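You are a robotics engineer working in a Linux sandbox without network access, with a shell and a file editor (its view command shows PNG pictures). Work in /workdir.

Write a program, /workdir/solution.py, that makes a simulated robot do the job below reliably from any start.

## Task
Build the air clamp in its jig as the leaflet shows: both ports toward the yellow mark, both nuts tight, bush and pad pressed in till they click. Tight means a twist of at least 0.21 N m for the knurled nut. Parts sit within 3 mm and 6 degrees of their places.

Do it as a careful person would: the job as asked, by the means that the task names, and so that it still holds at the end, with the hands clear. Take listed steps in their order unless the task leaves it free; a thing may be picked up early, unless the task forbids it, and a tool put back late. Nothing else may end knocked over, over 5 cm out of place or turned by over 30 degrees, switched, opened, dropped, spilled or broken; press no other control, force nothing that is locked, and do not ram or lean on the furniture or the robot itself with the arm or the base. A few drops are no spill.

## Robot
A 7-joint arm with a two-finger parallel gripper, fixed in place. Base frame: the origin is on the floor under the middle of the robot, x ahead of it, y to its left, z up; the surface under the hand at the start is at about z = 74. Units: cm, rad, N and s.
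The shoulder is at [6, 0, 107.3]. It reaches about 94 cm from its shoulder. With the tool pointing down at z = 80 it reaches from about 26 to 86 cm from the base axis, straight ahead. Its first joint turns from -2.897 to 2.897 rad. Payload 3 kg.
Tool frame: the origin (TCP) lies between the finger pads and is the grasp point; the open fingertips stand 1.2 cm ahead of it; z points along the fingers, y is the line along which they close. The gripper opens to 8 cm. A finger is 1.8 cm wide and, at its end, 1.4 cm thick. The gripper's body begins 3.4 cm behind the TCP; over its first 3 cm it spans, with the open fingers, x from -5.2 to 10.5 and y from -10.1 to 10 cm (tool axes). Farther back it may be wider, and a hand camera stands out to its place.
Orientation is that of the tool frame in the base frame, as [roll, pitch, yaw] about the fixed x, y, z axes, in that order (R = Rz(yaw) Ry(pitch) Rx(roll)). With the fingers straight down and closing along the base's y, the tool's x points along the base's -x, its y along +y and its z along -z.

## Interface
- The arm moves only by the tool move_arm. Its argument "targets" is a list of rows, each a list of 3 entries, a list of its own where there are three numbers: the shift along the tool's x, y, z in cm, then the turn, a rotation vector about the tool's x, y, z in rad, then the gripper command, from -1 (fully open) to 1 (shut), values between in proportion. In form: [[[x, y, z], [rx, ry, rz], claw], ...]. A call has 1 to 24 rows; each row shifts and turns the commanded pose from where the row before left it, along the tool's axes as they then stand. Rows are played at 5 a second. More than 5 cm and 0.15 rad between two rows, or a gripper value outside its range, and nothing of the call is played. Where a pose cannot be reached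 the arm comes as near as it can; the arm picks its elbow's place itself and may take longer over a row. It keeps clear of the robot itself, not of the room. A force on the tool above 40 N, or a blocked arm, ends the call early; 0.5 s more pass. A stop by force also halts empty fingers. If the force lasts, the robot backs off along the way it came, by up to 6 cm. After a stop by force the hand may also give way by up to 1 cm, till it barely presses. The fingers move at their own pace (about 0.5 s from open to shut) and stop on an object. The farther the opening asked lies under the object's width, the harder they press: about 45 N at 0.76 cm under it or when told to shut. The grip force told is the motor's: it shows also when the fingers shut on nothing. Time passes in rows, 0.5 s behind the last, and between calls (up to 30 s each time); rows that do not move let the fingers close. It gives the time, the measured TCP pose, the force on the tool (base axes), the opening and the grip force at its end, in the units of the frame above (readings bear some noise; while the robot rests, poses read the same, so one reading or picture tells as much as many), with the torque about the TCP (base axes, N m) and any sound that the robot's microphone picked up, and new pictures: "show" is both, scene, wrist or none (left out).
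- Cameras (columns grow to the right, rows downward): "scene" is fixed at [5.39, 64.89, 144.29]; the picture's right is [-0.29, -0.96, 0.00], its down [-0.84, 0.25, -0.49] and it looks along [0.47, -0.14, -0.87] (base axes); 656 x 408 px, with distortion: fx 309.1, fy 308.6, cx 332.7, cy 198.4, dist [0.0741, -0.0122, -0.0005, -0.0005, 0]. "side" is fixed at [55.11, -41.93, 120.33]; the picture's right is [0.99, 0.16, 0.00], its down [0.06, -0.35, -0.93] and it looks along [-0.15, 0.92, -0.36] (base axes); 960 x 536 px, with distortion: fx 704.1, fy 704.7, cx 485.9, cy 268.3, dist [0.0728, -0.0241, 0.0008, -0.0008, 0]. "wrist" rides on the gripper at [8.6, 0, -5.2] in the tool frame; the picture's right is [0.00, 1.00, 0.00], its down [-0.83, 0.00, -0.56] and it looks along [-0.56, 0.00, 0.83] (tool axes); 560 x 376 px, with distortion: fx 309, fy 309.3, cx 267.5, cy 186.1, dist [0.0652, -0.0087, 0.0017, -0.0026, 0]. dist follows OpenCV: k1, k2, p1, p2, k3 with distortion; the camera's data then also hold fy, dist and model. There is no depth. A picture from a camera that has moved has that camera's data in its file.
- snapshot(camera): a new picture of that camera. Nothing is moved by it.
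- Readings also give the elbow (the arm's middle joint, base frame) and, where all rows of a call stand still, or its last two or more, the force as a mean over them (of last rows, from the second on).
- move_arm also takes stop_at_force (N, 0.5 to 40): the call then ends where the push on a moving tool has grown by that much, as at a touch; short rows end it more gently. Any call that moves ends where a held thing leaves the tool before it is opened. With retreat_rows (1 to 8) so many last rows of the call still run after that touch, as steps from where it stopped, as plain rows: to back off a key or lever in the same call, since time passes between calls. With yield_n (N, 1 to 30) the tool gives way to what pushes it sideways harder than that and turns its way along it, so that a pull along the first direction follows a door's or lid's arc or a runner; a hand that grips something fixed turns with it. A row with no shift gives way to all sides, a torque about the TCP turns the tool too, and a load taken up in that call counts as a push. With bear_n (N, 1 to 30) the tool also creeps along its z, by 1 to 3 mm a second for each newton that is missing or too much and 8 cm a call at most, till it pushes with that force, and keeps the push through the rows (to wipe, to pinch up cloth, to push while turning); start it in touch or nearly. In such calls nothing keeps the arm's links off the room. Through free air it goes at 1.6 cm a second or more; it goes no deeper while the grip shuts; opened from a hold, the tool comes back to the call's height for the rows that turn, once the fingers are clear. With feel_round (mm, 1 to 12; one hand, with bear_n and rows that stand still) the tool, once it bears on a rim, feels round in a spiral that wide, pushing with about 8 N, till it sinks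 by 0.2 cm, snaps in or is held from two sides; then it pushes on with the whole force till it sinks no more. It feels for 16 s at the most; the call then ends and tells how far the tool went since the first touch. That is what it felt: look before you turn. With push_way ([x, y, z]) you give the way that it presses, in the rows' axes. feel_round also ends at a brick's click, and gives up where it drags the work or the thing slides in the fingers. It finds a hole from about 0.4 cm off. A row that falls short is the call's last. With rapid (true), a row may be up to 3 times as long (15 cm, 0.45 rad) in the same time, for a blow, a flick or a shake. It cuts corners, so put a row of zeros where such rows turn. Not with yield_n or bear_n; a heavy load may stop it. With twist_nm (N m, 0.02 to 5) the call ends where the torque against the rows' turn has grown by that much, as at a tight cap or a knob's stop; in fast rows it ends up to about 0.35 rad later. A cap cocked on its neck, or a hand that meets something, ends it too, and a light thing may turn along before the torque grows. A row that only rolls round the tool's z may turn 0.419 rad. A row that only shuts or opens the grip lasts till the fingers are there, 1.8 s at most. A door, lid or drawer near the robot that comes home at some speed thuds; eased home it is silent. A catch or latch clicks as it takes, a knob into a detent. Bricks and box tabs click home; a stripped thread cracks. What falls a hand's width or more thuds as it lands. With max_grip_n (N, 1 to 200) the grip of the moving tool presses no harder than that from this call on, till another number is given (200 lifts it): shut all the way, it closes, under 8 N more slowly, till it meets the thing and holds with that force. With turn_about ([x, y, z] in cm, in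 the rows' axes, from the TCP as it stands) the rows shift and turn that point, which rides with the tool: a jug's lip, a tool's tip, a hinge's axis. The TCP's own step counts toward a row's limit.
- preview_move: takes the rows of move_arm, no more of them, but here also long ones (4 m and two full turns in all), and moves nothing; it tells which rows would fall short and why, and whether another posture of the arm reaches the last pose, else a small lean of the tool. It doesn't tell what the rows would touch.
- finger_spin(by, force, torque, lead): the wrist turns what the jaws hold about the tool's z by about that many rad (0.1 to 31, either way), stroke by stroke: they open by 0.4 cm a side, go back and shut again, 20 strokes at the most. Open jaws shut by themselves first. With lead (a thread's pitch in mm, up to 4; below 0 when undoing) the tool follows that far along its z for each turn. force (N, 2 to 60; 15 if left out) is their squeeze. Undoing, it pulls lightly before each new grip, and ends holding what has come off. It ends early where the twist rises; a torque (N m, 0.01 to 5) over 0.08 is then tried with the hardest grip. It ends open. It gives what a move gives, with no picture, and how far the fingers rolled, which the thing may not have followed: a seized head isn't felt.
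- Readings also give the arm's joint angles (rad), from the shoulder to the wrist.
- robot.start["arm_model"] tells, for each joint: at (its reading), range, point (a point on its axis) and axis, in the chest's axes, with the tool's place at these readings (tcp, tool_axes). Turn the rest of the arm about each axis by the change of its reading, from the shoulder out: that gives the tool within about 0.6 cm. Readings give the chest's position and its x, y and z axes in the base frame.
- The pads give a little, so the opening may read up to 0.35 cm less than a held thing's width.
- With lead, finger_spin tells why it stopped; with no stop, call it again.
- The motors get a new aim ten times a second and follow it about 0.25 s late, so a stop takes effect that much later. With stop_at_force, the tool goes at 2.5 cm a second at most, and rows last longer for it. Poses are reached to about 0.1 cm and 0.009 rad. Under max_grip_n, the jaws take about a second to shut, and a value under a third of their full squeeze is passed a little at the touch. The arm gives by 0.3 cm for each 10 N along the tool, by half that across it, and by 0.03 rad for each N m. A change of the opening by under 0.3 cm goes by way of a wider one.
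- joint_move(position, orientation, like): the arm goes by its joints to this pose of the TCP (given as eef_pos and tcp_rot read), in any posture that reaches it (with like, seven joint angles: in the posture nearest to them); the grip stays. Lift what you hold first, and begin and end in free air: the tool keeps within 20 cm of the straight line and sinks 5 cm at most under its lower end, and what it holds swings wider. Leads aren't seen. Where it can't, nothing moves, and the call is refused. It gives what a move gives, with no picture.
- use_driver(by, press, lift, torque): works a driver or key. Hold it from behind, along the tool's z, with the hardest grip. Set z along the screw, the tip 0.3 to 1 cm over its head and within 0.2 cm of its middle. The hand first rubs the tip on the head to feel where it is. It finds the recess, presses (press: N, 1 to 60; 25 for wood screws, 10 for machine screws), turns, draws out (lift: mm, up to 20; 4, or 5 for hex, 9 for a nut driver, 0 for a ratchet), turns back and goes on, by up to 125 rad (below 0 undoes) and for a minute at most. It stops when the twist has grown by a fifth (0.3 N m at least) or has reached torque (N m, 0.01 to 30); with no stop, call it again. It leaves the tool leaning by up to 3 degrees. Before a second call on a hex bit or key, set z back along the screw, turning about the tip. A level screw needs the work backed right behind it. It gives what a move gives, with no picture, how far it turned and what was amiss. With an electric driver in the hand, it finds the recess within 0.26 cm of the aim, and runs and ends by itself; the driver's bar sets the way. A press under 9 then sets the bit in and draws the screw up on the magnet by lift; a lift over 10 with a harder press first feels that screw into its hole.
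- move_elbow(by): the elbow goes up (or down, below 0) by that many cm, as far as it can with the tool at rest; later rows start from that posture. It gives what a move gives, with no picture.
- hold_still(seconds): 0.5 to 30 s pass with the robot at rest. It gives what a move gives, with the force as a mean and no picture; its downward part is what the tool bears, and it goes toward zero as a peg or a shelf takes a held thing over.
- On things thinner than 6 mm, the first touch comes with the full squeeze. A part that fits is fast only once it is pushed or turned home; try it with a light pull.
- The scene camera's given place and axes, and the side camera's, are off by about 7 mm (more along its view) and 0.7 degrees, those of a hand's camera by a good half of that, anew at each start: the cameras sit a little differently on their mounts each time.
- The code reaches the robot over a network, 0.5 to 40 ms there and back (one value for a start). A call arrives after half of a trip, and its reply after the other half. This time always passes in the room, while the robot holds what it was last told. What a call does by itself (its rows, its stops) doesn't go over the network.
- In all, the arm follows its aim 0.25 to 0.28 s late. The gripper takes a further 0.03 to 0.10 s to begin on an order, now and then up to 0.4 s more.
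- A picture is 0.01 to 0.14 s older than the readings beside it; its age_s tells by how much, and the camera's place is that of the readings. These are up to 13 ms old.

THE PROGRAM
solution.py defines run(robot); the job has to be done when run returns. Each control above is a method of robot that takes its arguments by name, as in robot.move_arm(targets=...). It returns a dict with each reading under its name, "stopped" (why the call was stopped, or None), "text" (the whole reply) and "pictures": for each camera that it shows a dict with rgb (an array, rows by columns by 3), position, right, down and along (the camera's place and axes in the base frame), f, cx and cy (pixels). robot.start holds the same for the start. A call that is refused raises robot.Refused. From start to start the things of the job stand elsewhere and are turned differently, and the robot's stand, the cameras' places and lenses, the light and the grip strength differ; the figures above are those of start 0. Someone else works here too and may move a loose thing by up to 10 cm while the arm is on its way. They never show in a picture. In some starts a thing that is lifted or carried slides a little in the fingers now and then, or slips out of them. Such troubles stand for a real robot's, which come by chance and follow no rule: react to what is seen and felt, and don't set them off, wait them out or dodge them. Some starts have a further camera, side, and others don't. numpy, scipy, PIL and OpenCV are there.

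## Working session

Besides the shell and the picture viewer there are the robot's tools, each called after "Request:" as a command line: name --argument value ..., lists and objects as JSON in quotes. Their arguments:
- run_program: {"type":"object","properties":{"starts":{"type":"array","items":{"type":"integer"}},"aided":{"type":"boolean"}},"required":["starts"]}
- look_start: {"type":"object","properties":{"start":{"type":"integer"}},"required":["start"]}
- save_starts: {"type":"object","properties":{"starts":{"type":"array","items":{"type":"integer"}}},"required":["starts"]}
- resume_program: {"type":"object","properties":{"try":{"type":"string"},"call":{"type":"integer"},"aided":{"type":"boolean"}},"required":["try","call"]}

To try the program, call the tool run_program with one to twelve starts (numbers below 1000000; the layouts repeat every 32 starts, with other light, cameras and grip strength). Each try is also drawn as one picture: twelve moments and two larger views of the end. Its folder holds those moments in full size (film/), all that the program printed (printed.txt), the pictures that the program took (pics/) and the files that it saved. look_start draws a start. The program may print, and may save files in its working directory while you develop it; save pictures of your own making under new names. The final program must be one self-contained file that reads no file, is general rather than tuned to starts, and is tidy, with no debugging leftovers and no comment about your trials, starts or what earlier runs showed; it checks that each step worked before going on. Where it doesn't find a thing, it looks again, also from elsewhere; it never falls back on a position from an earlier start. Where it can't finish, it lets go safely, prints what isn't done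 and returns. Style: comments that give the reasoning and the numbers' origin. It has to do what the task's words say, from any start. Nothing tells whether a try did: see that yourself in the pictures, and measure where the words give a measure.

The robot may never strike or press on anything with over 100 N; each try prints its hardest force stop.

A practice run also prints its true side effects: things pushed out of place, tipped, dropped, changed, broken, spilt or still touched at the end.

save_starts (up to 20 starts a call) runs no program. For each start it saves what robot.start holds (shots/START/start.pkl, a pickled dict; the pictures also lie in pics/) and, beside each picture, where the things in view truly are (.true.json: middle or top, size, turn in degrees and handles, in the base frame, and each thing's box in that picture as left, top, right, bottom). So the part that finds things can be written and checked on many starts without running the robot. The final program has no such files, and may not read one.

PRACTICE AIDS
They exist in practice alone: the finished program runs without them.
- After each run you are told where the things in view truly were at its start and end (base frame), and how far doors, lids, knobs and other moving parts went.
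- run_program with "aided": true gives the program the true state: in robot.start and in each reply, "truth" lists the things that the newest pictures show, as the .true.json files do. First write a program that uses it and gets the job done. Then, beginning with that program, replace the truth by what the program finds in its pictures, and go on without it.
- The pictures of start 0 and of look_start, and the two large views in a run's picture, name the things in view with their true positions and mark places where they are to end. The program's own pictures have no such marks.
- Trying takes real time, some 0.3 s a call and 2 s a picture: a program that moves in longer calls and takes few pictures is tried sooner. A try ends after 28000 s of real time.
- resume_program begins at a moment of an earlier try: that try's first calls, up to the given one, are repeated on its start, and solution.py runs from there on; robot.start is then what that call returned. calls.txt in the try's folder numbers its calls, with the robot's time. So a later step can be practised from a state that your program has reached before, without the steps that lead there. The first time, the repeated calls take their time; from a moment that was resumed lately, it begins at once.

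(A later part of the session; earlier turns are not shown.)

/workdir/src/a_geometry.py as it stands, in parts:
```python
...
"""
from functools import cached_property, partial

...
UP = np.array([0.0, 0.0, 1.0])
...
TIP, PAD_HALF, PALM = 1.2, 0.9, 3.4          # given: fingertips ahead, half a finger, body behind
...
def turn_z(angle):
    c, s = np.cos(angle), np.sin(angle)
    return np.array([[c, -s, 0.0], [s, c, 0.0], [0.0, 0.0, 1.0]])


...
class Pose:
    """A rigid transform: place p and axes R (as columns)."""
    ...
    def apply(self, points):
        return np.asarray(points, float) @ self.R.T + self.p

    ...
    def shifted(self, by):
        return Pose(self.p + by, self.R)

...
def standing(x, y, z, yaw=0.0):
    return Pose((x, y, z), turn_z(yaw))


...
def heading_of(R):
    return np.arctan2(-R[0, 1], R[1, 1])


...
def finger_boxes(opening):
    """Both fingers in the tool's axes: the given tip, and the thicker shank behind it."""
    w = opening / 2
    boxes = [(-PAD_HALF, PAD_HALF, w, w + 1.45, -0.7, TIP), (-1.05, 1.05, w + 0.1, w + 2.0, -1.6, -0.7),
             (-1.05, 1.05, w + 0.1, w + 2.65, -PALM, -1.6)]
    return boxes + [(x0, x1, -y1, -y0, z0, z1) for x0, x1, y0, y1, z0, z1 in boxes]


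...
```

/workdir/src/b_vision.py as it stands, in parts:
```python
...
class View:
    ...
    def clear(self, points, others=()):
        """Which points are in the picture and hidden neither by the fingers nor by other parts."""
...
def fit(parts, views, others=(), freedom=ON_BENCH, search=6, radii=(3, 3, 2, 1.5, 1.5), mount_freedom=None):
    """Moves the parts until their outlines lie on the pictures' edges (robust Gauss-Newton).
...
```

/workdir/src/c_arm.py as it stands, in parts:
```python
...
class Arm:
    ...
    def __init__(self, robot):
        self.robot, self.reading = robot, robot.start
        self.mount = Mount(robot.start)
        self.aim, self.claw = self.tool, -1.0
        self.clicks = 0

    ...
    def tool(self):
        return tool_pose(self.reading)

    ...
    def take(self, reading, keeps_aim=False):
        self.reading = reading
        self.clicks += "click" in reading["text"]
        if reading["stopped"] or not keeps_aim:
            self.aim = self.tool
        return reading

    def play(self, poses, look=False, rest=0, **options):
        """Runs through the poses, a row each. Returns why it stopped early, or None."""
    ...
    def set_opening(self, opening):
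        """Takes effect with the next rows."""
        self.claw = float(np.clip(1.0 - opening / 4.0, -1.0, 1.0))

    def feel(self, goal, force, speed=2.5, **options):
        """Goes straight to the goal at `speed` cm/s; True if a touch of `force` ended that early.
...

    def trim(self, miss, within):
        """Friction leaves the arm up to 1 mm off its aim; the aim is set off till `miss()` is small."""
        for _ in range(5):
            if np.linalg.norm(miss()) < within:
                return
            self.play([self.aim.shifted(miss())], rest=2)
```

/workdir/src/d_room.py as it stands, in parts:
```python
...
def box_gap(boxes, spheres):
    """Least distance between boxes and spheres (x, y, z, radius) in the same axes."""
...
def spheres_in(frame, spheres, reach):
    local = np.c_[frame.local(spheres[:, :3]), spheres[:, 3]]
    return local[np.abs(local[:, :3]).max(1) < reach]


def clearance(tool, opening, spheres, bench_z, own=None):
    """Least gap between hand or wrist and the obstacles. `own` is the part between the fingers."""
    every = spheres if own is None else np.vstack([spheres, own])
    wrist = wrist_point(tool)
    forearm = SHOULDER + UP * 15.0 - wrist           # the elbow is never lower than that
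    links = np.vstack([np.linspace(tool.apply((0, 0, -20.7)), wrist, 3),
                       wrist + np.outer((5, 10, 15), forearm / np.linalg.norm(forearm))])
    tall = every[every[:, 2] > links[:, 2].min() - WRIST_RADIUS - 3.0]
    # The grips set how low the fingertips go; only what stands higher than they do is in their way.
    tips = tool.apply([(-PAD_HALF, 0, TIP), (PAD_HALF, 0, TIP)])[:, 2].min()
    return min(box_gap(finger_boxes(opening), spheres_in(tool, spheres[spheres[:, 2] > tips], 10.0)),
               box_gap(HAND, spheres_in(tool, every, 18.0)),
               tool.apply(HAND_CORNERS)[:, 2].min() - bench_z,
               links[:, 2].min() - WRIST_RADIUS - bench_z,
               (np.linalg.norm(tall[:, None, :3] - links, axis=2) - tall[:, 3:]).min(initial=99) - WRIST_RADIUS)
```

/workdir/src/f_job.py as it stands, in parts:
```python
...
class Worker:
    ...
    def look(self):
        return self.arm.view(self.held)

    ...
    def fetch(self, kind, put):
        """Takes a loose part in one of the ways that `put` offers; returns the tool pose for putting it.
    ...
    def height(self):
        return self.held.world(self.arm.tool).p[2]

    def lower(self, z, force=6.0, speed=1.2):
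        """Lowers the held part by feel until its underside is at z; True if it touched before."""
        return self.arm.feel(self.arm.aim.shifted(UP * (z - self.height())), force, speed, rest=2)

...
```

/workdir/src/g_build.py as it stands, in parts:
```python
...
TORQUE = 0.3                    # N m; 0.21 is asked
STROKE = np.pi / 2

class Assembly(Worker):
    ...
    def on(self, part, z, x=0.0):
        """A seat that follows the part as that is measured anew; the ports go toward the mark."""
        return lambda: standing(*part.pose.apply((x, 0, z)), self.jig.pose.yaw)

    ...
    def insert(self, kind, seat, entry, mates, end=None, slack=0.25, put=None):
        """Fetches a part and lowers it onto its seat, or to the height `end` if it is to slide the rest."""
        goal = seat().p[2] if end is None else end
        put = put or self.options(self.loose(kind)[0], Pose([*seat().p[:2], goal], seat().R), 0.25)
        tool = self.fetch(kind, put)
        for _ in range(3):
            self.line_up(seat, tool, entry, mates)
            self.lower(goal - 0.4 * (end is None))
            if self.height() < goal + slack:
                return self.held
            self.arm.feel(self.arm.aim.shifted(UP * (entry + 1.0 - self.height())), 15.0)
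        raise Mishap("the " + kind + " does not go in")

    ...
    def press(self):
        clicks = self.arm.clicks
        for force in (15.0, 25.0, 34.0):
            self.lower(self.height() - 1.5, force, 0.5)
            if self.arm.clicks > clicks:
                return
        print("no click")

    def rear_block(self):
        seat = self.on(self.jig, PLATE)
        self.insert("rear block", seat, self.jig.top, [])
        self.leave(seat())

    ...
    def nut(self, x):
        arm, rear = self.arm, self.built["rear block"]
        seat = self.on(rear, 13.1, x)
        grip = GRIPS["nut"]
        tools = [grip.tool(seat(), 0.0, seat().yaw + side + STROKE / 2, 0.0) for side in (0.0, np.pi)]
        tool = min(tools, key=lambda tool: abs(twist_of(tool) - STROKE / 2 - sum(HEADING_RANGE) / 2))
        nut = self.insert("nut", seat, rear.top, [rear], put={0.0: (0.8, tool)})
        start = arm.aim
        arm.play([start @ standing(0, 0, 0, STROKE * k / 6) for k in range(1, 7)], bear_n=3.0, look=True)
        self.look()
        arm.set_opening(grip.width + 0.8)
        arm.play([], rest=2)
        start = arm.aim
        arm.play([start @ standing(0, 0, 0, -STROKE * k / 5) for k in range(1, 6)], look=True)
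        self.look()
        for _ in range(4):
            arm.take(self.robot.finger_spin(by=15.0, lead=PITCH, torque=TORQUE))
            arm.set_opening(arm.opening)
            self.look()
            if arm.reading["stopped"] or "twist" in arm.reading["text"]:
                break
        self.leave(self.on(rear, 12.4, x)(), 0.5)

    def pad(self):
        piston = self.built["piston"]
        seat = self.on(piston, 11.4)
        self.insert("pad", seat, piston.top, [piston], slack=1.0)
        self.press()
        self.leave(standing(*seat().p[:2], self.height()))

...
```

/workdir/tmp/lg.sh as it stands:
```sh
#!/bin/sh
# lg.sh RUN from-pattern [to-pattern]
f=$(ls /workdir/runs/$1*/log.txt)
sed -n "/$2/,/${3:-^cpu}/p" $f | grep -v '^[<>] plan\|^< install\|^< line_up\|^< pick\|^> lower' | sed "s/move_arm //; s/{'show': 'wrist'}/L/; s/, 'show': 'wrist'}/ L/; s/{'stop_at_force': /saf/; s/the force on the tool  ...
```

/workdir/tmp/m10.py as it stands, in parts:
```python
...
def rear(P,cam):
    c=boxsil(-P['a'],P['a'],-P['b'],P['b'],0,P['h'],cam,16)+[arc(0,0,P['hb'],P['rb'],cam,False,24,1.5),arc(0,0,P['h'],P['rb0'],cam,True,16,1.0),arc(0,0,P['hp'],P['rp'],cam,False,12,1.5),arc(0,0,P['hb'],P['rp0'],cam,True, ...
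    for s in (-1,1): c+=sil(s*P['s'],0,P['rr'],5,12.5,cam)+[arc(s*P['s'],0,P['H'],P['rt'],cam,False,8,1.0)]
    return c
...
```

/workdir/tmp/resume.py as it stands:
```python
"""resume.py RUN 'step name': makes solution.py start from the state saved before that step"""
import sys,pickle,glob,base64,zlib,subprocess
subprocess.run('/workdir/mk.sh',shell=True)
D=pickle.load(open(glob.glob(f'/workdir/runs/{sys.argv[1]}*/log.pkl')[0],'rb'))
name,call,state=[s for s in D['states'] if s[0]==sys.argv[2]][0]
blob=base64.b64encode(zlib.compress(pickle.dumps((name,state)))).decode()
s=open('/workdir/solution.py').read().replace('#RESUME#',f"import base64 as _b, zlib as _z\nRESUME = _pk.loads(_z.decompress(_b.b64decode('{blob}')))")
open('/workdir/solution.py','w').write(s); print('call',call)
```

```bash
cd /workdir && W=420 tmp/lg.sh 012_start35 'attempt bush' 'attempt second nut' | grep -v '^ fit .*hand' | tail -n +12
```

```text
 #135 t348 8 -> -19.04 -21.50 96.90 F[0. 0. 0.] op 2.54 
 #136 t351 15 L -> .17 .03 96.94 F[-0. -0. -1.] op 2.54 
 fit v60/1 piston (.07 -.04 78.48 | yaw 0.0 tilt 0.0 0.0) d[-.01 .03 0. ] sup .59/.23 
 #137 t354 12 saf6.0 L -> .14 -.08 94.35 F[1. 1. -0.] op 2.54 
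 fit v61/2 piston (.04 -.03 78.48 | yaw 0.0 tilt 0.0 0.0) d[-.01 .03 0. ] sup .78/.13 
 #138 t356 3 -> .07 .03 94.31 F[-0. 0. -1.] op 2.54 
 #139 t357 3 -> .14 -.06 94.33 F[0. 0. -1.] op 2.54 
 #140 t358 3 -> .07 .02 94.30 F[0. -0. -0.] op 2.54 
 #141 t359 3 -> .08 .03 94.31 F[1. -0. 0.] op 2.54 
 #142 t360 3 -> .14 -.08 94.38 F[0. 0. -1.] op 2.54 
 #143 t365 24 saf6.0} -> .07 -.06 88.81 F[-1. -0. -0.] op 2.54 
 #144 t367 7 saf6.0} -> .07 -.04 88.42 F[-0. 0. 0.] op 2.54 heard: snap | stopped in row 6: TOUCH
< lower held (.00 -.05 85.59 | yaw 20.3 tilt 0.1 -0.0) True
> press 
 #145 t370 19 saf15.0} -> .05 .06 88.24 F[-1. -1. 1.] op 2.54 stopped in row 11: TOUCH
< lower held (-.02 .06 85.41 | yaw 20.3 tilt 0.1 -0.0) True
 #146 t373 19 saf25.0} -> .03 .05 88.21 F[-1. -0. 3.] op 2.54 stopped in row 16: TOUCH
< lower held (-.03 .04 85.38 | yaw 20.3 tilt 0.2 0.0) True
 #147 t378 19 saf34.0} -> .03 .09 88.21 F[-7. -6. 30.] op 2.54 
< lower held (-.04 .09 85.38 | yaw 20.3 tilt 0.3 -0.0) False
< press held (-.04 .09 85.38 | yaw 20.3 tilt 0.3 -0.0) 
> let_go .30 
 #148 t379 2 -> .05 .17 88.23 F[0. 1. 3.] op 3.22 
 #149 t380 17 saf10.0 L -> .07 .06 88.22 F[1. 0. 3.] op 3.23 stopped in row 2: TOUCH
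 #150 t382 3 L -> .07 .05 88.22 F[0. 0. 1.] op 3.23 
 fit v62/1 bush (-.01 -.04 85.63 | yaw -0.0 tilt 0.0 0.0) d[-.04 .03 .01] sup .58/.33 
< let_go [.58 .33]
> attempt first washer @150
> pick washer 
 #151 t384 3 -> .08 .00 92.10 F[1. 0. 0.] op 3.23 
 #152 t388 17 L -> 9.30 11.74 83.86 F[-0. 0. 1.] op 3.23 heard: pop
 fit v63/1 holder (7.21 12.55 74.01 | yaw 161.2 tilt 0.0 0.0) d[-.01 -0. 0. ] sup 1.00/.86 
 #153 t393 21 saf6.0 L -> 9.30 11.78 76.93 F[-0. 1. 0.] op 3.23 
 fit v64/2 holder (7.20 12.54 74.01 | yaw 161.1 tilt 0.0 0.0) d[-.01 0. 0. ] sup .72/.48 
 #154 t394 3 -> 9.30 11.77 76.92 F[1. -1. 1.] op 2.05 
 #155 t396 7 L -> 9.34 11.80 79.93 F[-0. 0. 0.] op 2.05 
> line_up 88.23 
 #156 t398 7 -> 9.23 11.84 94.28 F[-0. -1. -0.] op 2.05 
 #157 t402 14 L -> -4.35 -.09 92.38 F[-0. -0. -0.] op 2.05 
 fit v66/1 rear block (-.00 -.01 75.03 | yaw -0.4 tilt 0.0 0.0) d[-0. .03 0. ] sup .59/.16 
 #158 t405 12 saf6.0 L -> -4.31 -.21 89.81 F[-0. -0. -1.] op 2.05 
 fit v67/2 rear block (-.01 -.00 75.03 | yaw -0.2 tilt 0.0 0.0) d[0. .01 0. ] sup .96/.07 
 #159 t406 3 -> -4.30 -.04 89.82 F[-1. -0. 0.] op 2.05 
 #160 t407 3 -> -4.23 -.14 89.80 F[-1. 1. 0.] op 2.05 
 #161 t408 3 -> -4.31 .01 89.81 F[0. 1. -0.] op 2.05 
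 #162 t410 3 -> -4.31 -.16 89.81 F[-1. 0. -0.] op 2.05 
 #163 t411 3 -> -4.29 -.03 89.78 F[-0. 0. -0.] op 2.05 
 #164 t413 10 saf6.0} -> -4.32 -.06 88.54 F[-0. 2. 0.] op 2.05 
< lower held (-4.45 .04 87.43 | yaw 109.9 tilt 0.0 0.0) False
> let_go .30 
 #165 t414 2 -> -4.28 -.08 88.49 F[0. -0. -0.] op 2.87 
 #166 t418 17 saf10.0 L -> -4.26 -.01 93.47 F[-0. 0. -0.] op 2.87 
 fit v68/1 washer (-4.36 -.07 87.01 | yaw -0.0 tilt 0.0 0.0) d[-.03 -.09 -.02] sup .81/.46 
< let_go [.81 .46]
> attempt second washer @166
> pick washer 
 #167 t420 2 -> -4.26 -.01 93.47 F[0. -1. 0.] op 2.87 
 #168 t423 13 L -> 5.12 13.23 83.85 F[-0. 0. 0.] op 3.27 
 fit v69/1 holder (7.21 12.52 74.01 | yaw 161.0 tilt 0.0 0.0) d[-0. -.02 0. ] sup .99/.89 
 #169 t428 21 saf6.0 L -> 5.06 13.22 76.94 F[-0. 0. 0.] op 3.27 
 fit v70/2 holder (7.21 12.53 74.01 | yaw 161.0 tilt 0.0 0.0) d[.01 .01 0. ] sup .72/.82 
 #170 t429 3 -> 5.17 13.22 76.84 F[-0. -0. -0.] op 3.27 
 #171 t430 3 -> 5.17 13.22 76.83 F[-0. -1. 0.] op 2.21 
 #172 t432 7 L -> 5.16 13.25 79.90 F[-1. 1. 0.] op 2.21 
> line_up 88.23 
 #173 t434 6 -> 5.10 13.26 92.35 F[0. -1. -1.] op 2.21 
 #174 t437 9 L -> 4.52 -.12 92.32 F[0. 0. 0.] op 2.21 
 fit v72/1 rear block (.03 .01 75.03 | yaw 0.0 tilt 0.0 0.0) d[.03 -.02 0. ] sup .82/.30 
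 #175 t440 12 saf6.0 L -> 4.52 -.10 89.83 F[0. 1. -0.] op 2.21 
 fit v73/2 rear block (.03 -.00 75.03 | yaw 0.1 tilt 0.0 0.0) d[-0. -.01 0. ] sup .89/.27 
 #176 t441 3 -> 4.65 -.08 89.83 F[-0. -1. -1.] op 2.21 
 #177 t443 11 saf6.0} -> 4.60 -.09 89.13 F[-0. 2. 0.] op 2.21 stopped in row 7: TOUCH
< lower held (4.39 -.02 88.11 | yaw 179.5 tilt 0.1 -0.1) True
 #178 t444 6 saf15.0} -> 4.66 -.07 90.18 F[-1. 1. 1.] op 2.21 
> line_up 88.23 
 #179 t445 2 -> 4.63 -.07 92.24 F[0. 0. 0.] op 2.21 
 #180 t447 6 L -> 4.71 .01 92.22 F[-0. 0. -1.] op 2.21 
 fit v74/1 rear block (.04 -.01 75.03 | yaw 0.1 tilt 0.0 0.0) d[-0. -.01 0. ] sup .83/.30 
 #181 t450 12 saf6.0 L -> 4.66 -.04 89.61 F[0. 0. -1.] op 2.21 
 fit v75/2 rear block (.04 -.01 75.03 | yaw 0.1 tilt 0.0 0.0) d[0. -0. 0.] sup .93/.27 
 #182 t453 10 saf6.0} -> 4.57 -.02 88.35 F[-2. 3. 0.] op 2.21 
< lower held (4.37 .04 87.33 | yaw -179.8 tilt 0.2 -0.0) False
> let_go .30 
 #183 t454 2 -> 4.71 -.02 88.39 F[0. 0. 0.] op 2.89 
 #184 t458 17 saf10.0 L -> 4.69 -.05 93.38 F[-0. -0. -0.] op 2.89 
 fit v76/1 washer (4.47 -.02 87.03 | yaw 0.0 tilt 0.0 0.0) d[.01 -.03 -.01] sup .82/.42 
< let_go [.82 .42]
> attempt first nut @184
> pick nut 
 #185 t459 2 -> 4.69 -.05 93.37 F[0. 0. 0.] op 2.89 
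 #186 t463 16 L -> 10.47 -21.43 82.95 F[-0. -0. 0.] op 4.01 
 fit v77/1 nut (10.26 -21.32 74.01 | yaw 46.0 tilt 0.0 0.0) d[.02 .05 0. ] sup .74/1.00 
 #187 t468 21 saf6.0 L -> 10.41 -21.35 76.08 F[-0. 0. -0.] op 4.01 
 fit v78/2 nut (10.25 -21.32 74.01 | yaw 46.0 tilt 0.0 0.0) d[-.01 .01 0. ] sup .46/1.00 
 #188 t469 3 -> 10.27 -21.34 75.93 F[0. 0. 0.] op 4.01 
 #189 t470 3 -> 10.27 -21.34 75.92 F[1. 1. -0.] op 2.88 
 #190 t472 7 L -> 10.27 -21.34 78.90 F[-0. 0. -1.] op 2.88 
> line_up 88.23 
 #191 t474 8 -> 10.18 -21.34 95.28 F[0. -0. -0.] op 2.88 
 #192 t479 22 L -> -4.29 -.01 93.13 F[-0. -0. -0.] op 2.88 
 fit v80/1 rear block (.04 -.08 75.03 | yaw 0.1 tilt 0.0 0.0) d[-.05 -.05 0. ] sup .67/.17 
 #193 t482 12 saf6.0 L -> -4.23 -.03 90.62 F[-0. -0. -0.] op 2.88 
 fit v81/2 rear block (.06 -.08 75.03 | yaw 0.0 tilt 0.0 0.0) d[.02 -.01 0. ] sup .63/.13 
 #194 t484 3 -> -4.23 -.03 90.62 F[0. 0. -0.] op 2.88 
 #195 t485 3 -> -4.37 -.04 90.59 F[0. 0. 0.] op 2.88 
 #196 t486 3 -> -4.30 .02 90.58 F[-1. -0. -1.] op 2.88 
 #197 t488 8 saf6.0} -> -4.36 .06 90.07 F[0. 1. 1.] op 2.88 stopped in row 7: TOUCH
< lower held (-4.40 -.02 88.16 | yaw 144.9 tilt -0.1 -0.2) True
 #198 t490 9 {'bear_n': 3.0 L -> -4.36 .04 90.04 F[0. 1. 2.] h2.36 Mz-.02 op 2.88 
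 #199 t491 2 -> -4.37 .05 89.96 F[0. -0. 0.] op 3.79 
 #200 t493 8 L -> -4.38 .09 89.95 F[-0. -1. 0.] op 3.79 
 #201 t545 finger_spin 0 {'by': 15.0, 'lead': 1.25, 'torque': 0.3} -> -4.39 .09 89.72 F[-0. 2. 0.] h1.49 Mz0.00 op 4.45 fingers rolled: 14.992 | strokes: 6
 #202 t546 3 L -> -4.39 .09 89.72 F[-1. 1. 0.] op 4.45 
 #203 t612 finger_spin 0 {'by': 15.0, 'lead': 1.25, 'torque': 0.3} -> -4.51 -.01 89.80 F[-1. -1. -0.] h-.64 Mz-.02 op 4.49 fingers rolled: 13.614 | strokes: 8
 #204 t613 3 L -> -4.51 -.01 89.80 F[0. 0. 0.] op 4.49 
 #205 t684 finger_spin 0 {'by': 15.0, 'lead': 1.25, 'torque': 0.3} -> -4.35 -.01 90.04 F[0. 0. -0.] h0.53 Mz0.03 op 4.52 fingers rolled: 13.142 | strokes: 7 | stopped: the twist at the wrist rose to the torque asked for
 #206 t685 3 L -> -4.35 -.01 90.04 F[0. -0. 1.] op 4.52 
 #207 t753 finger_spin 0 {'by': 15.0, 'lead': 1.25, 'torque': 0.3} -> -4.44 -.11 90.07 F[-0. 0. -0.] h1.24 Mz0.02 op 4.52 fingers rolled: 14.992 | strokes: 6
 #208 t754 3 L -> -4.44 -.11 90.07 F[-0. 1. -0.] op 4.52 
> let_go .50 
 #209 t755 2 -> -4.44 -.11 90.07 F[1. 0. -1.] op 3.93 
 #210 t759 17 saf10.0 L -> -4.50 -.20 95.02 F[0. -0. 0.] op 3.93 
 fit v88/1 nut (-4.46 -.05 87.43 | yaw 0.0 tilt 0.0 0.0) d[-.06 .11 -0. ] sup .72/1.00 
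< let_go [.72 1. ]
> attempt second nut @210
```

View /workdir/runs/012_start32/film.png

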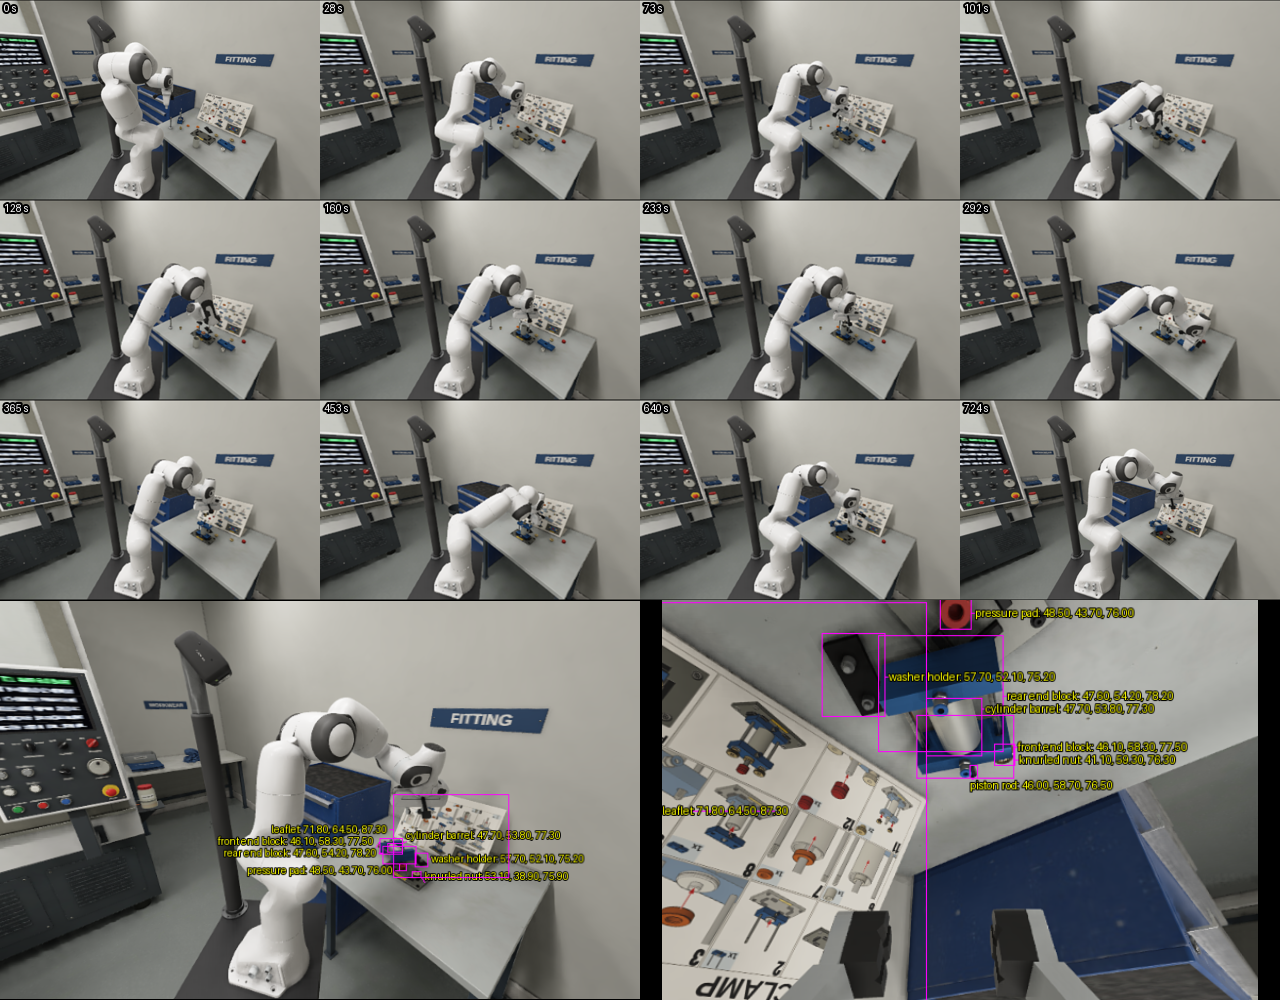

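```bash
cd /workdir && W=300 tmp/lg.sh 012_start35 'attempt second nut' | grep -v '^ fit ' | tail -n +9; echo; grep -n 'heard\|!!' runs/012_start32/log.txt | cut -c1-200;  W=300 tmp/lg.sh 012_start32 'attempt first nut' 'attempt pad' | grep -v '^ fit .*hand' | grep -v '^ #... t... 3 ->'
```

```text
> line_up 88.23 
 #217 t776 8 -> 5.03 -12.43 95.27 F[0. 0. 0.] op 2.94 
 #218 t781 20 L -> 4.47 -.12 93.32 F[1. -0. -1.] op 2.94 
 #219 t784 12 saf6.0 L -> 4.42 -.07 90.74 F[1. 0. -1.] op 2.94 
 #220 t785 3 -> 4.33 .02 90.73 F[-1. -1. -0.] op 2.94 
 #221 t786 3 -> 4.44 -.03 90.73 F[1. -0. -1.] op 2.94 
 #222 t787 3 -> 4.36 .04 90.68 F[-0. 0. -1.] op 2.94 
 #223 t788 3 -> 4.36 -.10 90.69 F[0. 0. -1.] op 2.94 
 #224 t790 3 -> 4.39 .01 90.78 F[-1. 0. -1.] op 2.94 
 #225 t791 9 saf6.0} -> 4.37 .00 90.15 F[1. -0. -1.] op 2.94 stopped in row 5: TOUCH
< lower held (4.37 -.05 88.16 | yaw 135.0 tilt -0.1 -0.2) True
 #226 t793 9 {'bear_n': 3.0 L -> 4.37 .03 90.11 F[0. -1. 3.] h2.36 Mz-.03 op 2.94 
 #227 t794 2 -> 4.37 .03 90.02 F[-0. 0. 0.] op 3.75 
 #228 t796 8 L -> 4.37 .03 90.02 F[0. -1. 0.] op 3.75 
 #229 t852 finger_spin 0 {'by': 15.0, 'lead': 1.25, 'torque': 0.3} -> 4.35 -.05 89.94 F[1. 0. -0.] h0.49 Mz-.01 op 6.86 fingers rolled: 9.25 | strokes: 7 | stopped: it turns too hard, or the strokes slip, at about .23 N m
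 #230 t854 3 L -> 4.35 -.05 89.94 F[0. 0. -1.] op 6.86 
 #231 t914 finger_spin 0 {'by': 15.0, 'lead': 1.25, 'torque': 0.3} -> 4.50 -.10 89.92 F[1. -1. 1.] h-.89 Mz0.01 op 4.45 fingers rolled: 13.963 | strokes: 5
 #232 t915 3 L -> 4.50 -.10 89.92 F[-1. -0. -0.] op 4.45 
 #233 t984 finger_spin 0 {'by': 15.0, 'lead': 1.25, 'torque': 0.3} -> 4.35 -.00 89.87 F[-0. -0. 0.] h-.18 Mz0.04 op 4.60 fingers rolled: 14.992 | strokes: 6
 #234 t985 3 L -> 4.35 -.00 89.87 F[-0. 1. -0.] op 4.60 
 #235 t1054 finger_spin 0 {'by': 15.0, 'lead': 1.25, 'torque': 0.3} -> 4.30 -.07 89.83 F[-0. 0. 0.] h0.52 Mz0.02 op 4.44 fingers rolled: 14.992 | strokes: 6
 #236 t1055 3 L -> 4.32 -.07 89.83 F[-1. 0. 0.] op 4.44 
> let_go .50 
 #237 t1056 2 -> 4.32 -.07 89.83 F[1. 0. 0.] op 3.95 
 #238 t1060 17 saf10.0 L -> 4.26 -.13 94.78 F[1. -0. -1.] op 3.95 
< let_go [.29 1. ]
> attempt pad @238
> pick pad 
 #239 t1062 2 -> 4.26 -.13 94.78 F[0. 0. 0.] op 3.95 
 #240 t1068 24 -> -14.40 -6.04 92.32 F[-1. 0. 0.] op 3.85 
 #241 t1070 7 L -> -14.22 -6.08 82.78 F[0. 0. 0.] op 3.85 
 #242 t1074 21 saf6.0 L -> -14.22 -6.07 75.89 F[0. 0. 0.] op 3.85 
 #243 t1076 3 -> -14.22 -6.07 75.88 F[-0. 0. 0.] op 2.52 
 #244 t1078 7 L -> -14.19 -6.04 78.86 F[0. 1. 1.] op 2.52 
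> line_up 91.08 
 #245 t1080 8 -> -14.20 -6.09 96.02 F[0. 0. -1.] op 2.52 
 #246 t1083 10 L -> -.05 .00 96.03 F[0. 0. 0.] op 2.52 
 #247 t1086 12 saf6.0 L -> -.00 .02 93.46 F[0. 0. -0.] op 2.52 
 #248 t1087 3 -> .06 -.06 93.48 F[0. -1. 0.] op 2.52 
 #249 t1089 13 saf6.0} -> .01 -.04 91.91 F[-1. 1. -1.] op 2.52 heard: snap | stopped in row 10: TOUCH
< lower held (-.00 -.07 90.04 | yaw 19.9 tilt -0.2 -0.1) True
> press 
 #250 t1092 19 saf15.0} -> .07 .01 91.89 F[-2. 2. 1.] op 2.52 stopped in row 12: TOUCH
< lower held (.06 -.00 90.02 | yaw 19.9 tilt -0.2 -0.5) True
 #251 t1097 19 saf25.0} -> .07 .02 91.24 F[-1. 1. 17.] op 2.55 
< lower held (.05 -.01 89.37 | yaw 19.9 tilt -0.1 -0.2) False
 #252 t1101 19 saf34.0} -> .05 .11 89.99 F[-3. 0. 22.] op 2.47 
< lower held (.03 .09 88.12 | yaw 19.9 tilt -0.2 -0.3) False
< press held (.03 .09 88.12 | yaw 19.9 tilt -0.2 -0.3) 
> let_go .30 
 #253 t1103 2 -> .03 .05 90.01 F[-0. -0. -0.] op 3.16 
 #254 t1107 17 saf10.0 L -> .10 -.06 93.86 F[-1. 1. 0.] op 3.16 
< let_go [0.6 .88]
 #255 t1108 5 -> .11 -.01 104.08 F[0. 0. 0.] op 3.16 
cpu 26 calls 255 views 107

333:   #155 t394 move_arm 7 {'stop_at_force': 6.0} -> -0.02 0.08 88.33  F[-1.  0.  1.]  op 2.44 heard: snap | stopped in row 6: the force on the tool changed by as much as was asked; the commanded pos
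453:   #206 t535 finger_spin 0 {'by': 15.0, 'lead': 1.25, 'torque': 0.3} -> -3.36 -0.38 89.48  F[ 1.  1. -0.] h3.05 Mz-0.01 op 2.88 heard: pop | fingers rolled: 4.014 | strokes: 3 | stopped: it has co
455:   #208 t576 finger_spin 0 {'by': 15.0, 'lead': 1.25, 'torque': 0.3} -> -4.42 0.10 89.38  F[-1.  0. -0.] h-2.10 Mz0.03 op 0.02 heard: snap, thud | fingers rolled: 4.887 | strokes: 3 | stopped: the
473:!! pick the hand touched something on its way to the nut
514:   #241 t649 move_arm 2  -> 4.46 -0.02 88.43  F[ 1. -0. -1.]  op 3.80 heard: thud
572:   #270 t718 move_arm 2  -> 0.02 -0.13 86.80  F[-0.  0.  0.]  op 3.20 heard: thud
> attempt first nut @191
> pick nut 
 #192 t480 2 -> 4.30 .01 93.48 F[-0. -0. -1.] op 2.93 
 #193 t483 15 L -> 17.80 12.80 82.94 F[-1. -0. 0.] op 3.95 
 fit v77/1 nut (17.85 13.03 73.95 | yaw 48.4 tilt 0.0 0.0) d[.06 .06 0. ] sup .77/1.00 
 #194 t488 21 saf6.0 L -> 17.80 12.90 75.98 F[-0. 0. -1.] op 3.95 
 fit v78/2 nut (17.85 13.04 73.95 | yaw 48.7 tilt 0.0 0.0) d[.01 .01 0. ] sup .54/1.00 
 #198 t493 7 L -> 17.78 13.00 78.96 F[-0. 0. -2.] op 2.88 
> line_up 88.18 
 #199 t496 8 -> 17.60 13.02 95.20 F[-0. 0. -0.] op 2.88 
 #200 t500 21 L -> -4.49 -.16 93.17 F[1. -0. -0.] op 2.88 
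 fit v80/1 rear block (-.05 -.01 74.98 | yaw 0.0 tilt 0.0 0.0) d[-.01 -.02 0. ] sup .65/.18 
 #201 t504 12 saf6.0 L -> -4.44 -.04 90.60 F[-1. 0. -0.] op 2.88 
 fit v81/2 rear block (-.05 -.03 74.98 | yaw -0.1 tilt 0.0 0.0) d[-.01 -.01 0. ] sup .64/.16 
 #202 t505 9 saf6.0} -> -4.51 -.07 90.00 F[0. 0. -0.] op 2.88 stopped in row 5: TOUCH
< lower held (-4.48 -.07 88.08 | yaw 145.1 tilt 0.0 0.1) True
 #203 t507 9 {'bear_n': 3.0 L -> -4.51 -.00 89.97 F[3. 1. 2.] h2.35 Mz-.04 op 2.88 
 #204 t509 2 -> -4.56 -.07 89.79 F[0. 0. -1.] op 3.77 
 #205 t511 8 L -> -4.59 -.03 89.81 F[0. 0. 0.] op 3.77 
 #206 t535 finger_spin 0 {'by': 15.0, 'lead': 1.25, 'torque': 0.3} -> -3.36 -.38 89.48 F[1. 1. -0.] h3.05 Mz-.01 op 2.88 heard: pop | fingers rolled: 4.014 | strokes: 3 | stopped: it has come off its thread and is still held
 #207 t536 3 L -> -3.38 -.36 89.48 F[1. 1. -0.] op 2.81 
 #208 t576 finger_spin 0 {'by': 15.0, 'lead': 1.25, 'torque': 0.3} -> -4.42 .10 89.38 F[-1. 0. -0.] h-2.10 Mz0.03 op .02 heard: snap, thud | fingers rolled: 4.887 | strokes: 3 | stopped: the grip shut on nothing
 #209 t577 3 L -> -4.42 .10 89.39 F[1. 0. -0.] op .02 
 #210 t579 finger_spin 0 {'by': 15.0, 'lead': 1.25, 'torque': 0.3} -> -4.42 .10 89.38 F[0. 1. 0.] h-2.10 Mz0.01 op .02 fingers rolled: 0.0 | strokes: 0 | stopped: the jaws are shut, and hold nothing
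 #211 t580 3 L -> -4.42 .10 89.38 F[-1. 1. 0.] op .02 
 #212 t582 finger_spin 0 {'by': 15.0, 'lead': 1.25, 'torque': 0.3} -> -4.42 .10 89.39 F[0. 0. 0.] h-2.10 Mz-.01 op .02 fingers rolled: 0.0 | strokes: 0 | stopped: the jaws are shut, and hold nothing
 #213 t584 3 L -> -4.42 .10 89.39 F[1. -1. 0.] op .02 
> let_go .50 
 #214 t585 2 -> -4.42 .10 89.38 F[-0. -1. -1.] op 4.03 
 #215 t589 17 saf10.0 L -> -4.46 .05 94.44 F[0. -0. 0.] op 4.03 
 fit v88/1 nut (-4.45 -.02 87.38 | yaw -0.0 tilt 0.0 0.0) d[-0. -0. 0.] sup .01/1.00 
< let_go [.01 1. ]
> attempt second nut @215
> pick nut 
 #216 t590 2 -> -4.46 .05 94.44 F[-0. -0. 1.] op 4.03 
 #217 t595 24 -> 7.30 8.83 94.42 F[0. 1. -0.] op 4.03 
 #218 t598 9 L -> 7.22 9.08 82.94 F[-0. 0. -1.] op 4.03 
 fit v89/1 nut (7.08 8.93 73.95 | yaw 46.1 tilt 0.0 0.0) d[0. .08 0. ] sup .78/1.00 
 #219 t601 21 saf6.0 L -> 7.28 8.94 77.05 F[0. -0. 2.] op 4.03 stopped in row 15: TOUCH
!! pick the hand touched something on its way to the nut
> recover 
> search 
 #221 t605 11 -> 6.81 8.86 103.91 F[-0. -1. -1.] op 4.03 
 #222 t607 8 L -> 16.88 .58 104.07 F[0. -1. -1.] op 4.03 
 #223 t609 7 L -> 5.36 -2.95 103.76 F[1. 0. -0.] op 4.03 
 #224 t611 7 L -> -4.87 3.47 103.65 F[0. -0. 0.] op 4.03 
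 find ['nut', 'holder'] -> [('holder', '(-1.57 12.64 73.95 | yaw 154.5 tilt 0.0 0.0)'), ('nut', '(6.61 13.94 73.95 | yaw 45.1 tilt 0.0 0.0)')]
> pick nut 
 #225 t613 2 -> -4.87 3.47 103.65 F[-0. 0. 0.] op 4.03 
 #226 t617 19 L -> 6.41 14.03 82.73 F[0. 1. 0.] op 4.03 
 fit v93/1 nut (6.65 14.04 73.95 | yaw 45.1 tilt 0.0 0.0) d[0.1 .05 0. ] sup .73/1.00 
 #227 t622 21 saf6.0 L -> 6.60 14.01 75.82 F[-0. 0. -0.] op 4.03 
 fit v94/2 nut (6.62 14.06 73.95 | yaw 45.4 tilt 0.0 0.0) d[-.01 .03 0. ] sup .56/1.00 
 #229 t625 7 L -> 6.54 13.95 78.88 F[0. 0. -1.] op 2.88 
> line_up 88.18 
 #230 t627 7 -> 6.31 14.01 93.25 F[0. 0. 0.] op 2.88 
 #231 t633 24 -> 4.32 .86 92.90 F[-0. -0. -1.] op 2.91 
 #232 t635 7 L -> 4.11 .00 92.97 F[-0. -1. 0.] op 2.91 
 fit v96/1 rear block (-.05 -.03 74.98 | yaw -0.1 tilt 0.0 0.0) d[-0. 0. 0.] sup .09/.29 
 #233 t638 12 saf6.0 L -> 4.07 .02 90.43 F[-1. -0. -0.] op 2.91 
 fit v97/2 rear block (-.04 -.03 74.98 | yaw -0.1 tilt 0.0 0.0) d[0. -.01 0. ] sup .04/.28 
 #239 t646 8 saf6.0} -> 4.44 -.02 89.52 F[-0. 0. -1.] op 2.91 
< lower held (4.44 -.07 87.63 | yaw -154.8 tilt -0.8 0.1) False
 #240 t648 9 {'bear_n': 3.0 L -> 4.46 -.02 88.44 F[0. 0. -0.] h2.35 Mz-.04 op 2.92 
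 #241 t649 2 -> 4.46 -.02 88.43 F[1. -0. -1.] op 3.80 heard: thud
 #242 t651 8 L -> 4.41 -.04 88.45 F[0. 0. -0.] op 3.80 
 #243 t655 finger_spin 0 {'by': 15.0, 'lead': 1.25, 'torque': 0.3} -> 4.41 -.04 88.45 F[-0. 1. 1.] h-2.36 Mz-.01 op .02 fingers rolled: 0.0 | strokes: 0 | stopped: the jaws are shut, and hold nothing
 #244 t656 3 L -> 4.41 -.04 88.45 F[0. -0. -0.] op .02 
 #245 t658 finger_spin 0 {'by': 15.0, 'lead': 1.25, 'torque': 0.3} -> 4.41 -.04 88.45 F[1. 0. -1.] h-2.36 Mz0.00 op .02 fingers rolled: 0.0 | strokes: 0 | stopped: the jaws are shut, and hold nothing
 #246 t660 3 L -> 4.41 -.04 88.45 F[0. 0. -0.] op .02 
 #247 t662 finger_spin 0 {'by': 15.0, 'lead': 1.25, 'torque': 0.3} -> 4.41 -.04 88.45 F[0. -0. 0.] h-2.36 Mz0.01 op .02 fingers rolled: 0.0 | strokes: 0 | stopped: the jaws are shut, and hold nothing
 #248 t663 3 L -> 4.41 -.04 88.45 F[1. -0. -0.] op .02 
 #249 t665 finger_spin 0 {'by': 15.0, 'lead': 1.25, 'torque': 0.3} -> 4.41 -.04 88.45 F[1. 0. -0.] h-2.36 Mz0.02 op .02 fingers rolled: 0.0 | strokes: 0 | stopped: the jaws are shut, and hold nothing
 #250 t666 3 L -> 4.41 -.04 88.45 F[-0. -1. 0.] op .02 
> let_go .50 
 #251 t667 2 -> 4.41 -.04 88.45 F[-0. 1. 0.] op 4.00 
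 #252 t671 17 saf10.0 L -> 4.42 -.10 93.32 F[-0. 0. 1.] op 4.00 
 fit v104/1 nut (4.37 -.02 87.37 | yaw 0.0 tilt 0.0 0.0) d[.02 .01 -0. ] sup .08/.98 
< let_go [.08 .98]
> attempt pad @252
```

```bash
cd /workdir && cat > tmp/ed.py <<'E'
def sub(f,a,b):
    f='/workdir/src/'+f; s=open(f).read(); assert s.count(a)==1,(f,a,s.count(a)); open(f,'w').write(s.replace(a,b))
def between(f,a,b,new):
    f='/workdir/src/'+f; s=open(f).read(); assert s.count(a)==1,(f,a,s.count(a)); i=s.index(a); j=s.index(b,i) if b else len(s); open(f,'w').write(s[:i]+new+s[j:])
E
cd tmp && python3 - <<'E'
from ed import *
sub('d_room.py','''    # The grips set how low the fingertips go; only what stands higher than they do is in their way.
    tips = tool.apply([(-PAD_HALF, 0, TIP), (PAD_HALF, 0, TIP)])[:, 2].min()
    return min(box_gap(finger_boxes(opening), spheres_in(tool, spheres[spheres[:, 2] > tips], 10.0)),
''','''    if own is not None:     # the grip sets how low the fingertips go; only what is higher is in their way
        spheres = spheres[spheres[:, 2] > tool.apply([(-PAD_HALF, 0, TIP), (PAD_HALF, 0, TIP)])[:, 2].min()]
    return min(box_gap(finger_boxes(opening), spheres_in(tool, spheres, 10.0)),
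''')
sub('c_arm.py','''        self.clicks += "click" in reading["text"]
''','''        self.sounds += re.findall(r"snap|click|pop|crack|thud", "".join(re.findall(r"heard:.*", reading["text"])))
''')
sub('c_arm.py','self.clicks = 0','self.sounds = []')
sub('a_geometry.py','from functools import','import re\nfrom functools import')
sub('c_arm.py','''    def trim(self''','''    def roll(self, angle, step=0.4, **options):
        """Turns about the tool's z; positive is the way a nut goes on. Such rows may turn 0.419 rad."""
        count, start = int(abs(angle) / step) + 1, self.aim
        return self.play([start @ standing(0, 0, 0, angle * k / count) for k in range(1, count + 1)], **options)

    def trim(self''')
sub('g_build.py','STROKE = np.pi / 2','STROKE = 1.95')
between('g_build.py','        start = arm.aim\n        arm.play([start @ standing(0, 0, 0, STROKE','    def pad(','''        start = arm.tool
        arm.roll(STROKE, bear_n=3.0)
        z0 = self.height()
        nut.pose, nut.held, nut.fitted, self.held = standing(*seat().p[:2], z0), False, True, None
        for stroke in range(30):
            arm.set_opening(grip.width + 0.8)
            arm.play([], rest=2)
            arm.play([Pose([*start.p[:2], start.p[2] + nut.pose.p[2] - z0], arm.aim.R)])
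            arm.roll(heading_of(turn_z(-heading_of(start.R)) @ arm.aim.R), look=True)
            fit([nut], [self.look()], self.parts, (0, 0, 0.2, 0, 0, 0), search=0, radii=(3, 2, 1.5))
            if x < 0 and nut.pose.p[2] < rear.pose.p[2] + 12.45:
                break
            arm.claw = 1.0
            arm.play([], rest=2)
            arm.play([arm.aim.shifted(-0.06 * UP)])
            near = nut.pose.p[2] < rear.pose.p[2] + 12.55
            if arm.roll(STROKE, 0.08 if near else 0.4, twist_nm=0.15):
                for k in range(14):
                    arm.roll(0.03, rest=2, twist_nm=0.3)
                    if abs(arm.reading["moment"][2]) > 0.4:
                        break
                break
        arm.set_opening(grip.width + 0.8)
        arm.play([], rest=2)
        arm.feel(arm.aim.shifted(UP * 5), 10.0, look=True)
        self.look()

''')
between('g_build.py','        clicks = self.arm.clicks','    def rear_block','''        for force in (12.0, 18.0):
            if "snap" in self.arm.sounds:
                return
            self.lower(self.height() - 0.8, force, 0.5)

''')
sub('g_build.py','''        tool = self.fetch(kind, put)
''','''        tool = self.fetch(kind, put)
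        self.arm.sounds.clear()
''')
sub('g_build.py','self.on(piston, 11.4)','self.on(piston, 11.6)')
E
python3 resume.py 012_start32 'first nut'
```

```text
call 191
```

Request:
resume_program --try "012_start32" --call 191

```text
start 32: the program ran to its end; ended at 927 s after 291 calls; force stops 0; side effects: none; picture: runs/013_start32/film.png
truly, at the start (base frame, cm): rear end block middle [32.3, 65.2, 80.6], turned 78.0 degrees; buffer ring middle [38.7, 57.0, 74.4], turned 3.0 degrees; cylinder barrel middle [41.4, 29.5, 78.0], turned -158.0 degrees; piston rod middle [21.5, 51.7, 80.3], turned 136.0 degrees; stroke spacer middle [60.7, 27.0, 75.0], turned -82.0 degrees; buffer ring middle [47.9, 55.6, 74.4], turned 137.0 degrees; front end block middle [65.3, 32.6, 75.3], turned 131.0 degrees; flat washer middle [56.0, 53.6, 76.0], turned -69.0 degrees; flat washer middle [57.6, 49.5, 76.0], turned -69.0 degrees; rod bush middle [31.0, 51.1, 75.1], turned 93.0 degrees; pressure pad middle [80.5, 37.9, 75.0], turned 173.0 degrees; knurled nut middle [61.2, 43.3, 74.9], turned 20.0 degrees; knurled nut middle [71.7, 38.6, 74.9], turned 58.0 degrees
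truly, at the end (base frame, cm): rear end block middle [49.3, 41.5, 81.6], turned -46.0 degrees; buffer ring middle [49.9, 42.0, 78.0], turned -13.0 degrees; cylinder barrel middle [49.9, 42.0, 81.0], turned -153.0 degrees; piston rod middle [49.9, 42.0, 84.7], turned 103.0 degrees; stroke spacer middle [49.9, 42.0, 81.0], turned -40.0 degrees; buffer ring middle [46.9, 56.3, 74.4], turned 136.0 degrees; front end block middle [65.3, 32.6, 75.3], turned 131.0 degrees; flat washer middle [56.0, 53.6, 76.0], turned -69.0 degrees; flat washer middle [57.6, 49.5, 76.0], turned -69.0 degrees; rod bush middle [31.0, 51.1, 75.1], turned 93.0 degrees; pressure pad middle [49.9, 42.0, 91.0], turned -142.0 degrees; knurled nut middle [52.9, 38.9, 88.3], turned 176.0 degrees; knurled nut middle [46.8, 45.2, 88.4], turned 62.0 degrees; washer holder middle [56.8, 51.5, 75.2], turned -69.0 degrees; leaflet middle [71.8, 64.5, 87.3], turned -44.0 degrees
second nut: the nut is not where it was; trying again.
```

```bash
cd /workdir; wc -l runs/012_start32/calls.txt runs/013_start32/calls.txt; sed -n '188,193p' runs/012_start32/calls.txt; head -3 runs/013_start32/calls.txt; sed -n '189,194p' runs/013_start32/calls.txt; W=200 tmp/lg.sh 013_start32 'attempt first nut' | head -50
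```

```text
  272 runs/012_start32/calls.txt
  482 runs/013_start32/calls.txt
  754 total
188 470.3 s move_arm
189 472.9 s move_arm
190 474.1 s move_arm
191 478.0 s move_arm
192 479.6 s move_arm
193 483.1 s move_arm
1 1.0 s move_arm
2 4.7 s move_arm
3 9.2 s move_arm
189 471.3 s move_arm
190 472.4 s move_arm
191 476.3 s move_arm
192 478.3 s move_arm
193 482.5 s move_arm
194 487.3 s move_arm
> attempt first nut @0
> pick nut 
 #1 t478 2 -> 4.26 -.02 100.95 F[0. 0. 1.] op 2.88 
 #2 t482 18 L -> 17.79 12.73 82.87 F[-0. -0. 0.] op 4.00 
 fit v0/1 nut (17.87 13.04 73.95 | yaw 48.4 tilt 0.0 0.0) d[.07 .05 0. ] sup .78/1.00 
 #3 t487 21 saf6.0 L -> 17.87 12.93 75.94 F[-0. -1. 0.] op 4.00 
 fit v1/2 nut (17.87 13.06 73.95 | yaw 48.8 tilt 0.0 0.0) d[.02 .01 0. ] sup .62/1.00 
 #4 t489 3 -> 17.92 13.02 75.83 F[-1. 1. -0.] op 4.00 
 #5 t490 3 -> 17.92 13.02 75.82 F[-0. -0. -0.] op 2.91 
 #6 t492 7 L -> 17.86 13.03 78.82 F[1. -0. -1.] op 2.91 
 fit v2/1 nut (17.80 13.05 76.97 | yaw 48.8 tilt -0.9 1.2) d[0. .02 -.02] sup .69/.78 hand [-.06 .02 1.85]
 fit v2/1 nut (17.78 13.08 76.95 | yaw 48.8 tilt -0.0 -0.0) d[-.03 .01 -0. ] sup .51/.78 hand [-.09 .02 1.87]
> line_up 88.18 
 #7 t494 8 -> 17.83 13.03 95.04 F[-0. 1. -1.] op 2.91 
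 #8 t499 23 L -> -4.53 .13 93.21 F[-0. -0. -1.] op 2.91 
 fit v3/1 nut (-4.52 .08 91.37 | yaw 156.2 tilt -0.9 -0.1) d[.05 0. -.03] sup .66/.79 hand [-.04 .02 1.84]
 fit v3/1 nut (-4.57 .04 91.34 | yaw 156.2 tilt 0.0 0.2) d[-0. -.01 -0. ] sup .60/.79 hand [-.09 .01 1.87]
 fit v3/1 rear block (-.04 -.02 74.98 | yaw 0.2 tilt 0.0 0.0) d[-.01 -.04 0. ] sup .79/.25 
 #9 t502 12 saf6.0 L -> -4.39 -.00 90.57 F[0. -1. -1.] op 2.91 
 fit v4/1 nut (-4.42 -.09 88.71 | yaw 156.2 tilt -0.8 -0.5) d[.01 .02 -.01] sup .62/.78 hand [-.08 .02 1.86]
 fit v4/1 nut (-4.44 -.10 88.70 | yaw 156.2 tilt 0.0 0.2) d[-0. 0. -0.] sup .56/.79 hand [-0.1 .01 1.87]
 fit v4/2 rear block (-.03 -.02 74.98 | yaw 0.2 tilt 0.0 0.0) d[0. -0. 0.] sup .78/.26 
 #10 t504 3 -> -4.46 .03 90.55 F[0. -0. -0.] op 2.91 
 #11 t505 3 -> -4.34 .07 90.52 F[-0. 1. -1.] op 2.91 
 #12 t506 3 -> -4.48 .05 90.51 F[1. 1. -0.] op 2.91 
 #13 t507 3 -> -4.32 .06 90.61 F[1. -0. 0.] op 2.91 
 #14 t508 3 -> -4.46 .05 90.57 F[0. -1. -1.] op 2.91 
 #15 t510 9 saf6.0} -> -4.43 .08 89.98 F[-1. -2. 0.] op 2.91 stopped in row 7: TOUCH
< lower held (-4.47 -.02 88.11 | yaw 156.2 tilt 0.0 0.2) True
 #16 t512 5 {'bear_n': 3.0} -> -4.39 .07 89.94 F[-3. -1. 3.] h2.16 Mz0.03 op 2.91 
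 #17 t514 2 -> -4.40 .05 89.94 F[-1. -0. 0.] op 3.80 
 #18 t514 1 -> -4.39 .04 89.94 F[-0. 0. -0.] op 3.80 
 #19 t516 8 L -> -4.42 .05 89.85 F[1. -1. -0.] op 3.80 
 fit v5/1 nut (-4.43 -.04 88.05 | yaw 45.0 tilt 0.0 0.0) d[0. 0. -.01] sup .41/1.00 
 #20 t518 2 -> -4.42 .05 89.85 F[-1. 1. 0.] op 2.85 
 #21 t518 1 -> -4.42 .05 89.85 F[-1. -1. 2.] op 2.85 
 #22 t520 5 {'twist_nm': .15} -> -4.42 .06 89.82 F[-1. 0. 1.] h2.16 Mz-.05 op 2.85 
 #23 t521 2 -> -4.44 .14 89.77 F[-0. 0. 1.] op 3.77 
 #24 t522 1 -> -4.43 .13 89.77 F[0. 0. 0.] op 3.77 
 #25 t524 8 L -> -4.38 .07 89.84 F[0. 0. 1.] op 3.77 
 fit v6/1 nut (-4.43 -.04 88.00 | yaw 45.0 tilt 0.0 0.0) d[0. 0. -.06] sup .60/1.00 
 #26 t525 2 -> -4.39 .07 89.84 F[0. 0. 0.] op 2.89 
 #27 t526 1 -> -4.39 .07 89.84 F[-1. -1. 3.] op 2.89 
 #28 t527 5 {'twist_nm': .15} -> -4.38 .04 89.81 F[-4. -1. 2.] h2.16 Mz0.01 op 2.89 
 #29 t528 2 -> -4.35 .05 89.75 F[1. 0. -0.] op 3.81 
 #30 t529 1 -> -4.36 .06 89.76 F[1. 0. 0.] op 3.81 
 #31 t531 8 L -> -4.35 .08 89.78 F[0. 0. 0.] op 3.81 
 fit v7/1 nut (-4.43 -.04 87.97 | yaw 45.0 tilt 0.0 0.0) d[0. 0. -.03] sup .58/1.00 
 #32 t532 2 -> -4.36 .08 89.79 F[0. 0. -0.] op 2.92 
 #33 t533 1 -> -4.36 .09 89.79 F[-2. -1. 3.] op 2.92 
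```

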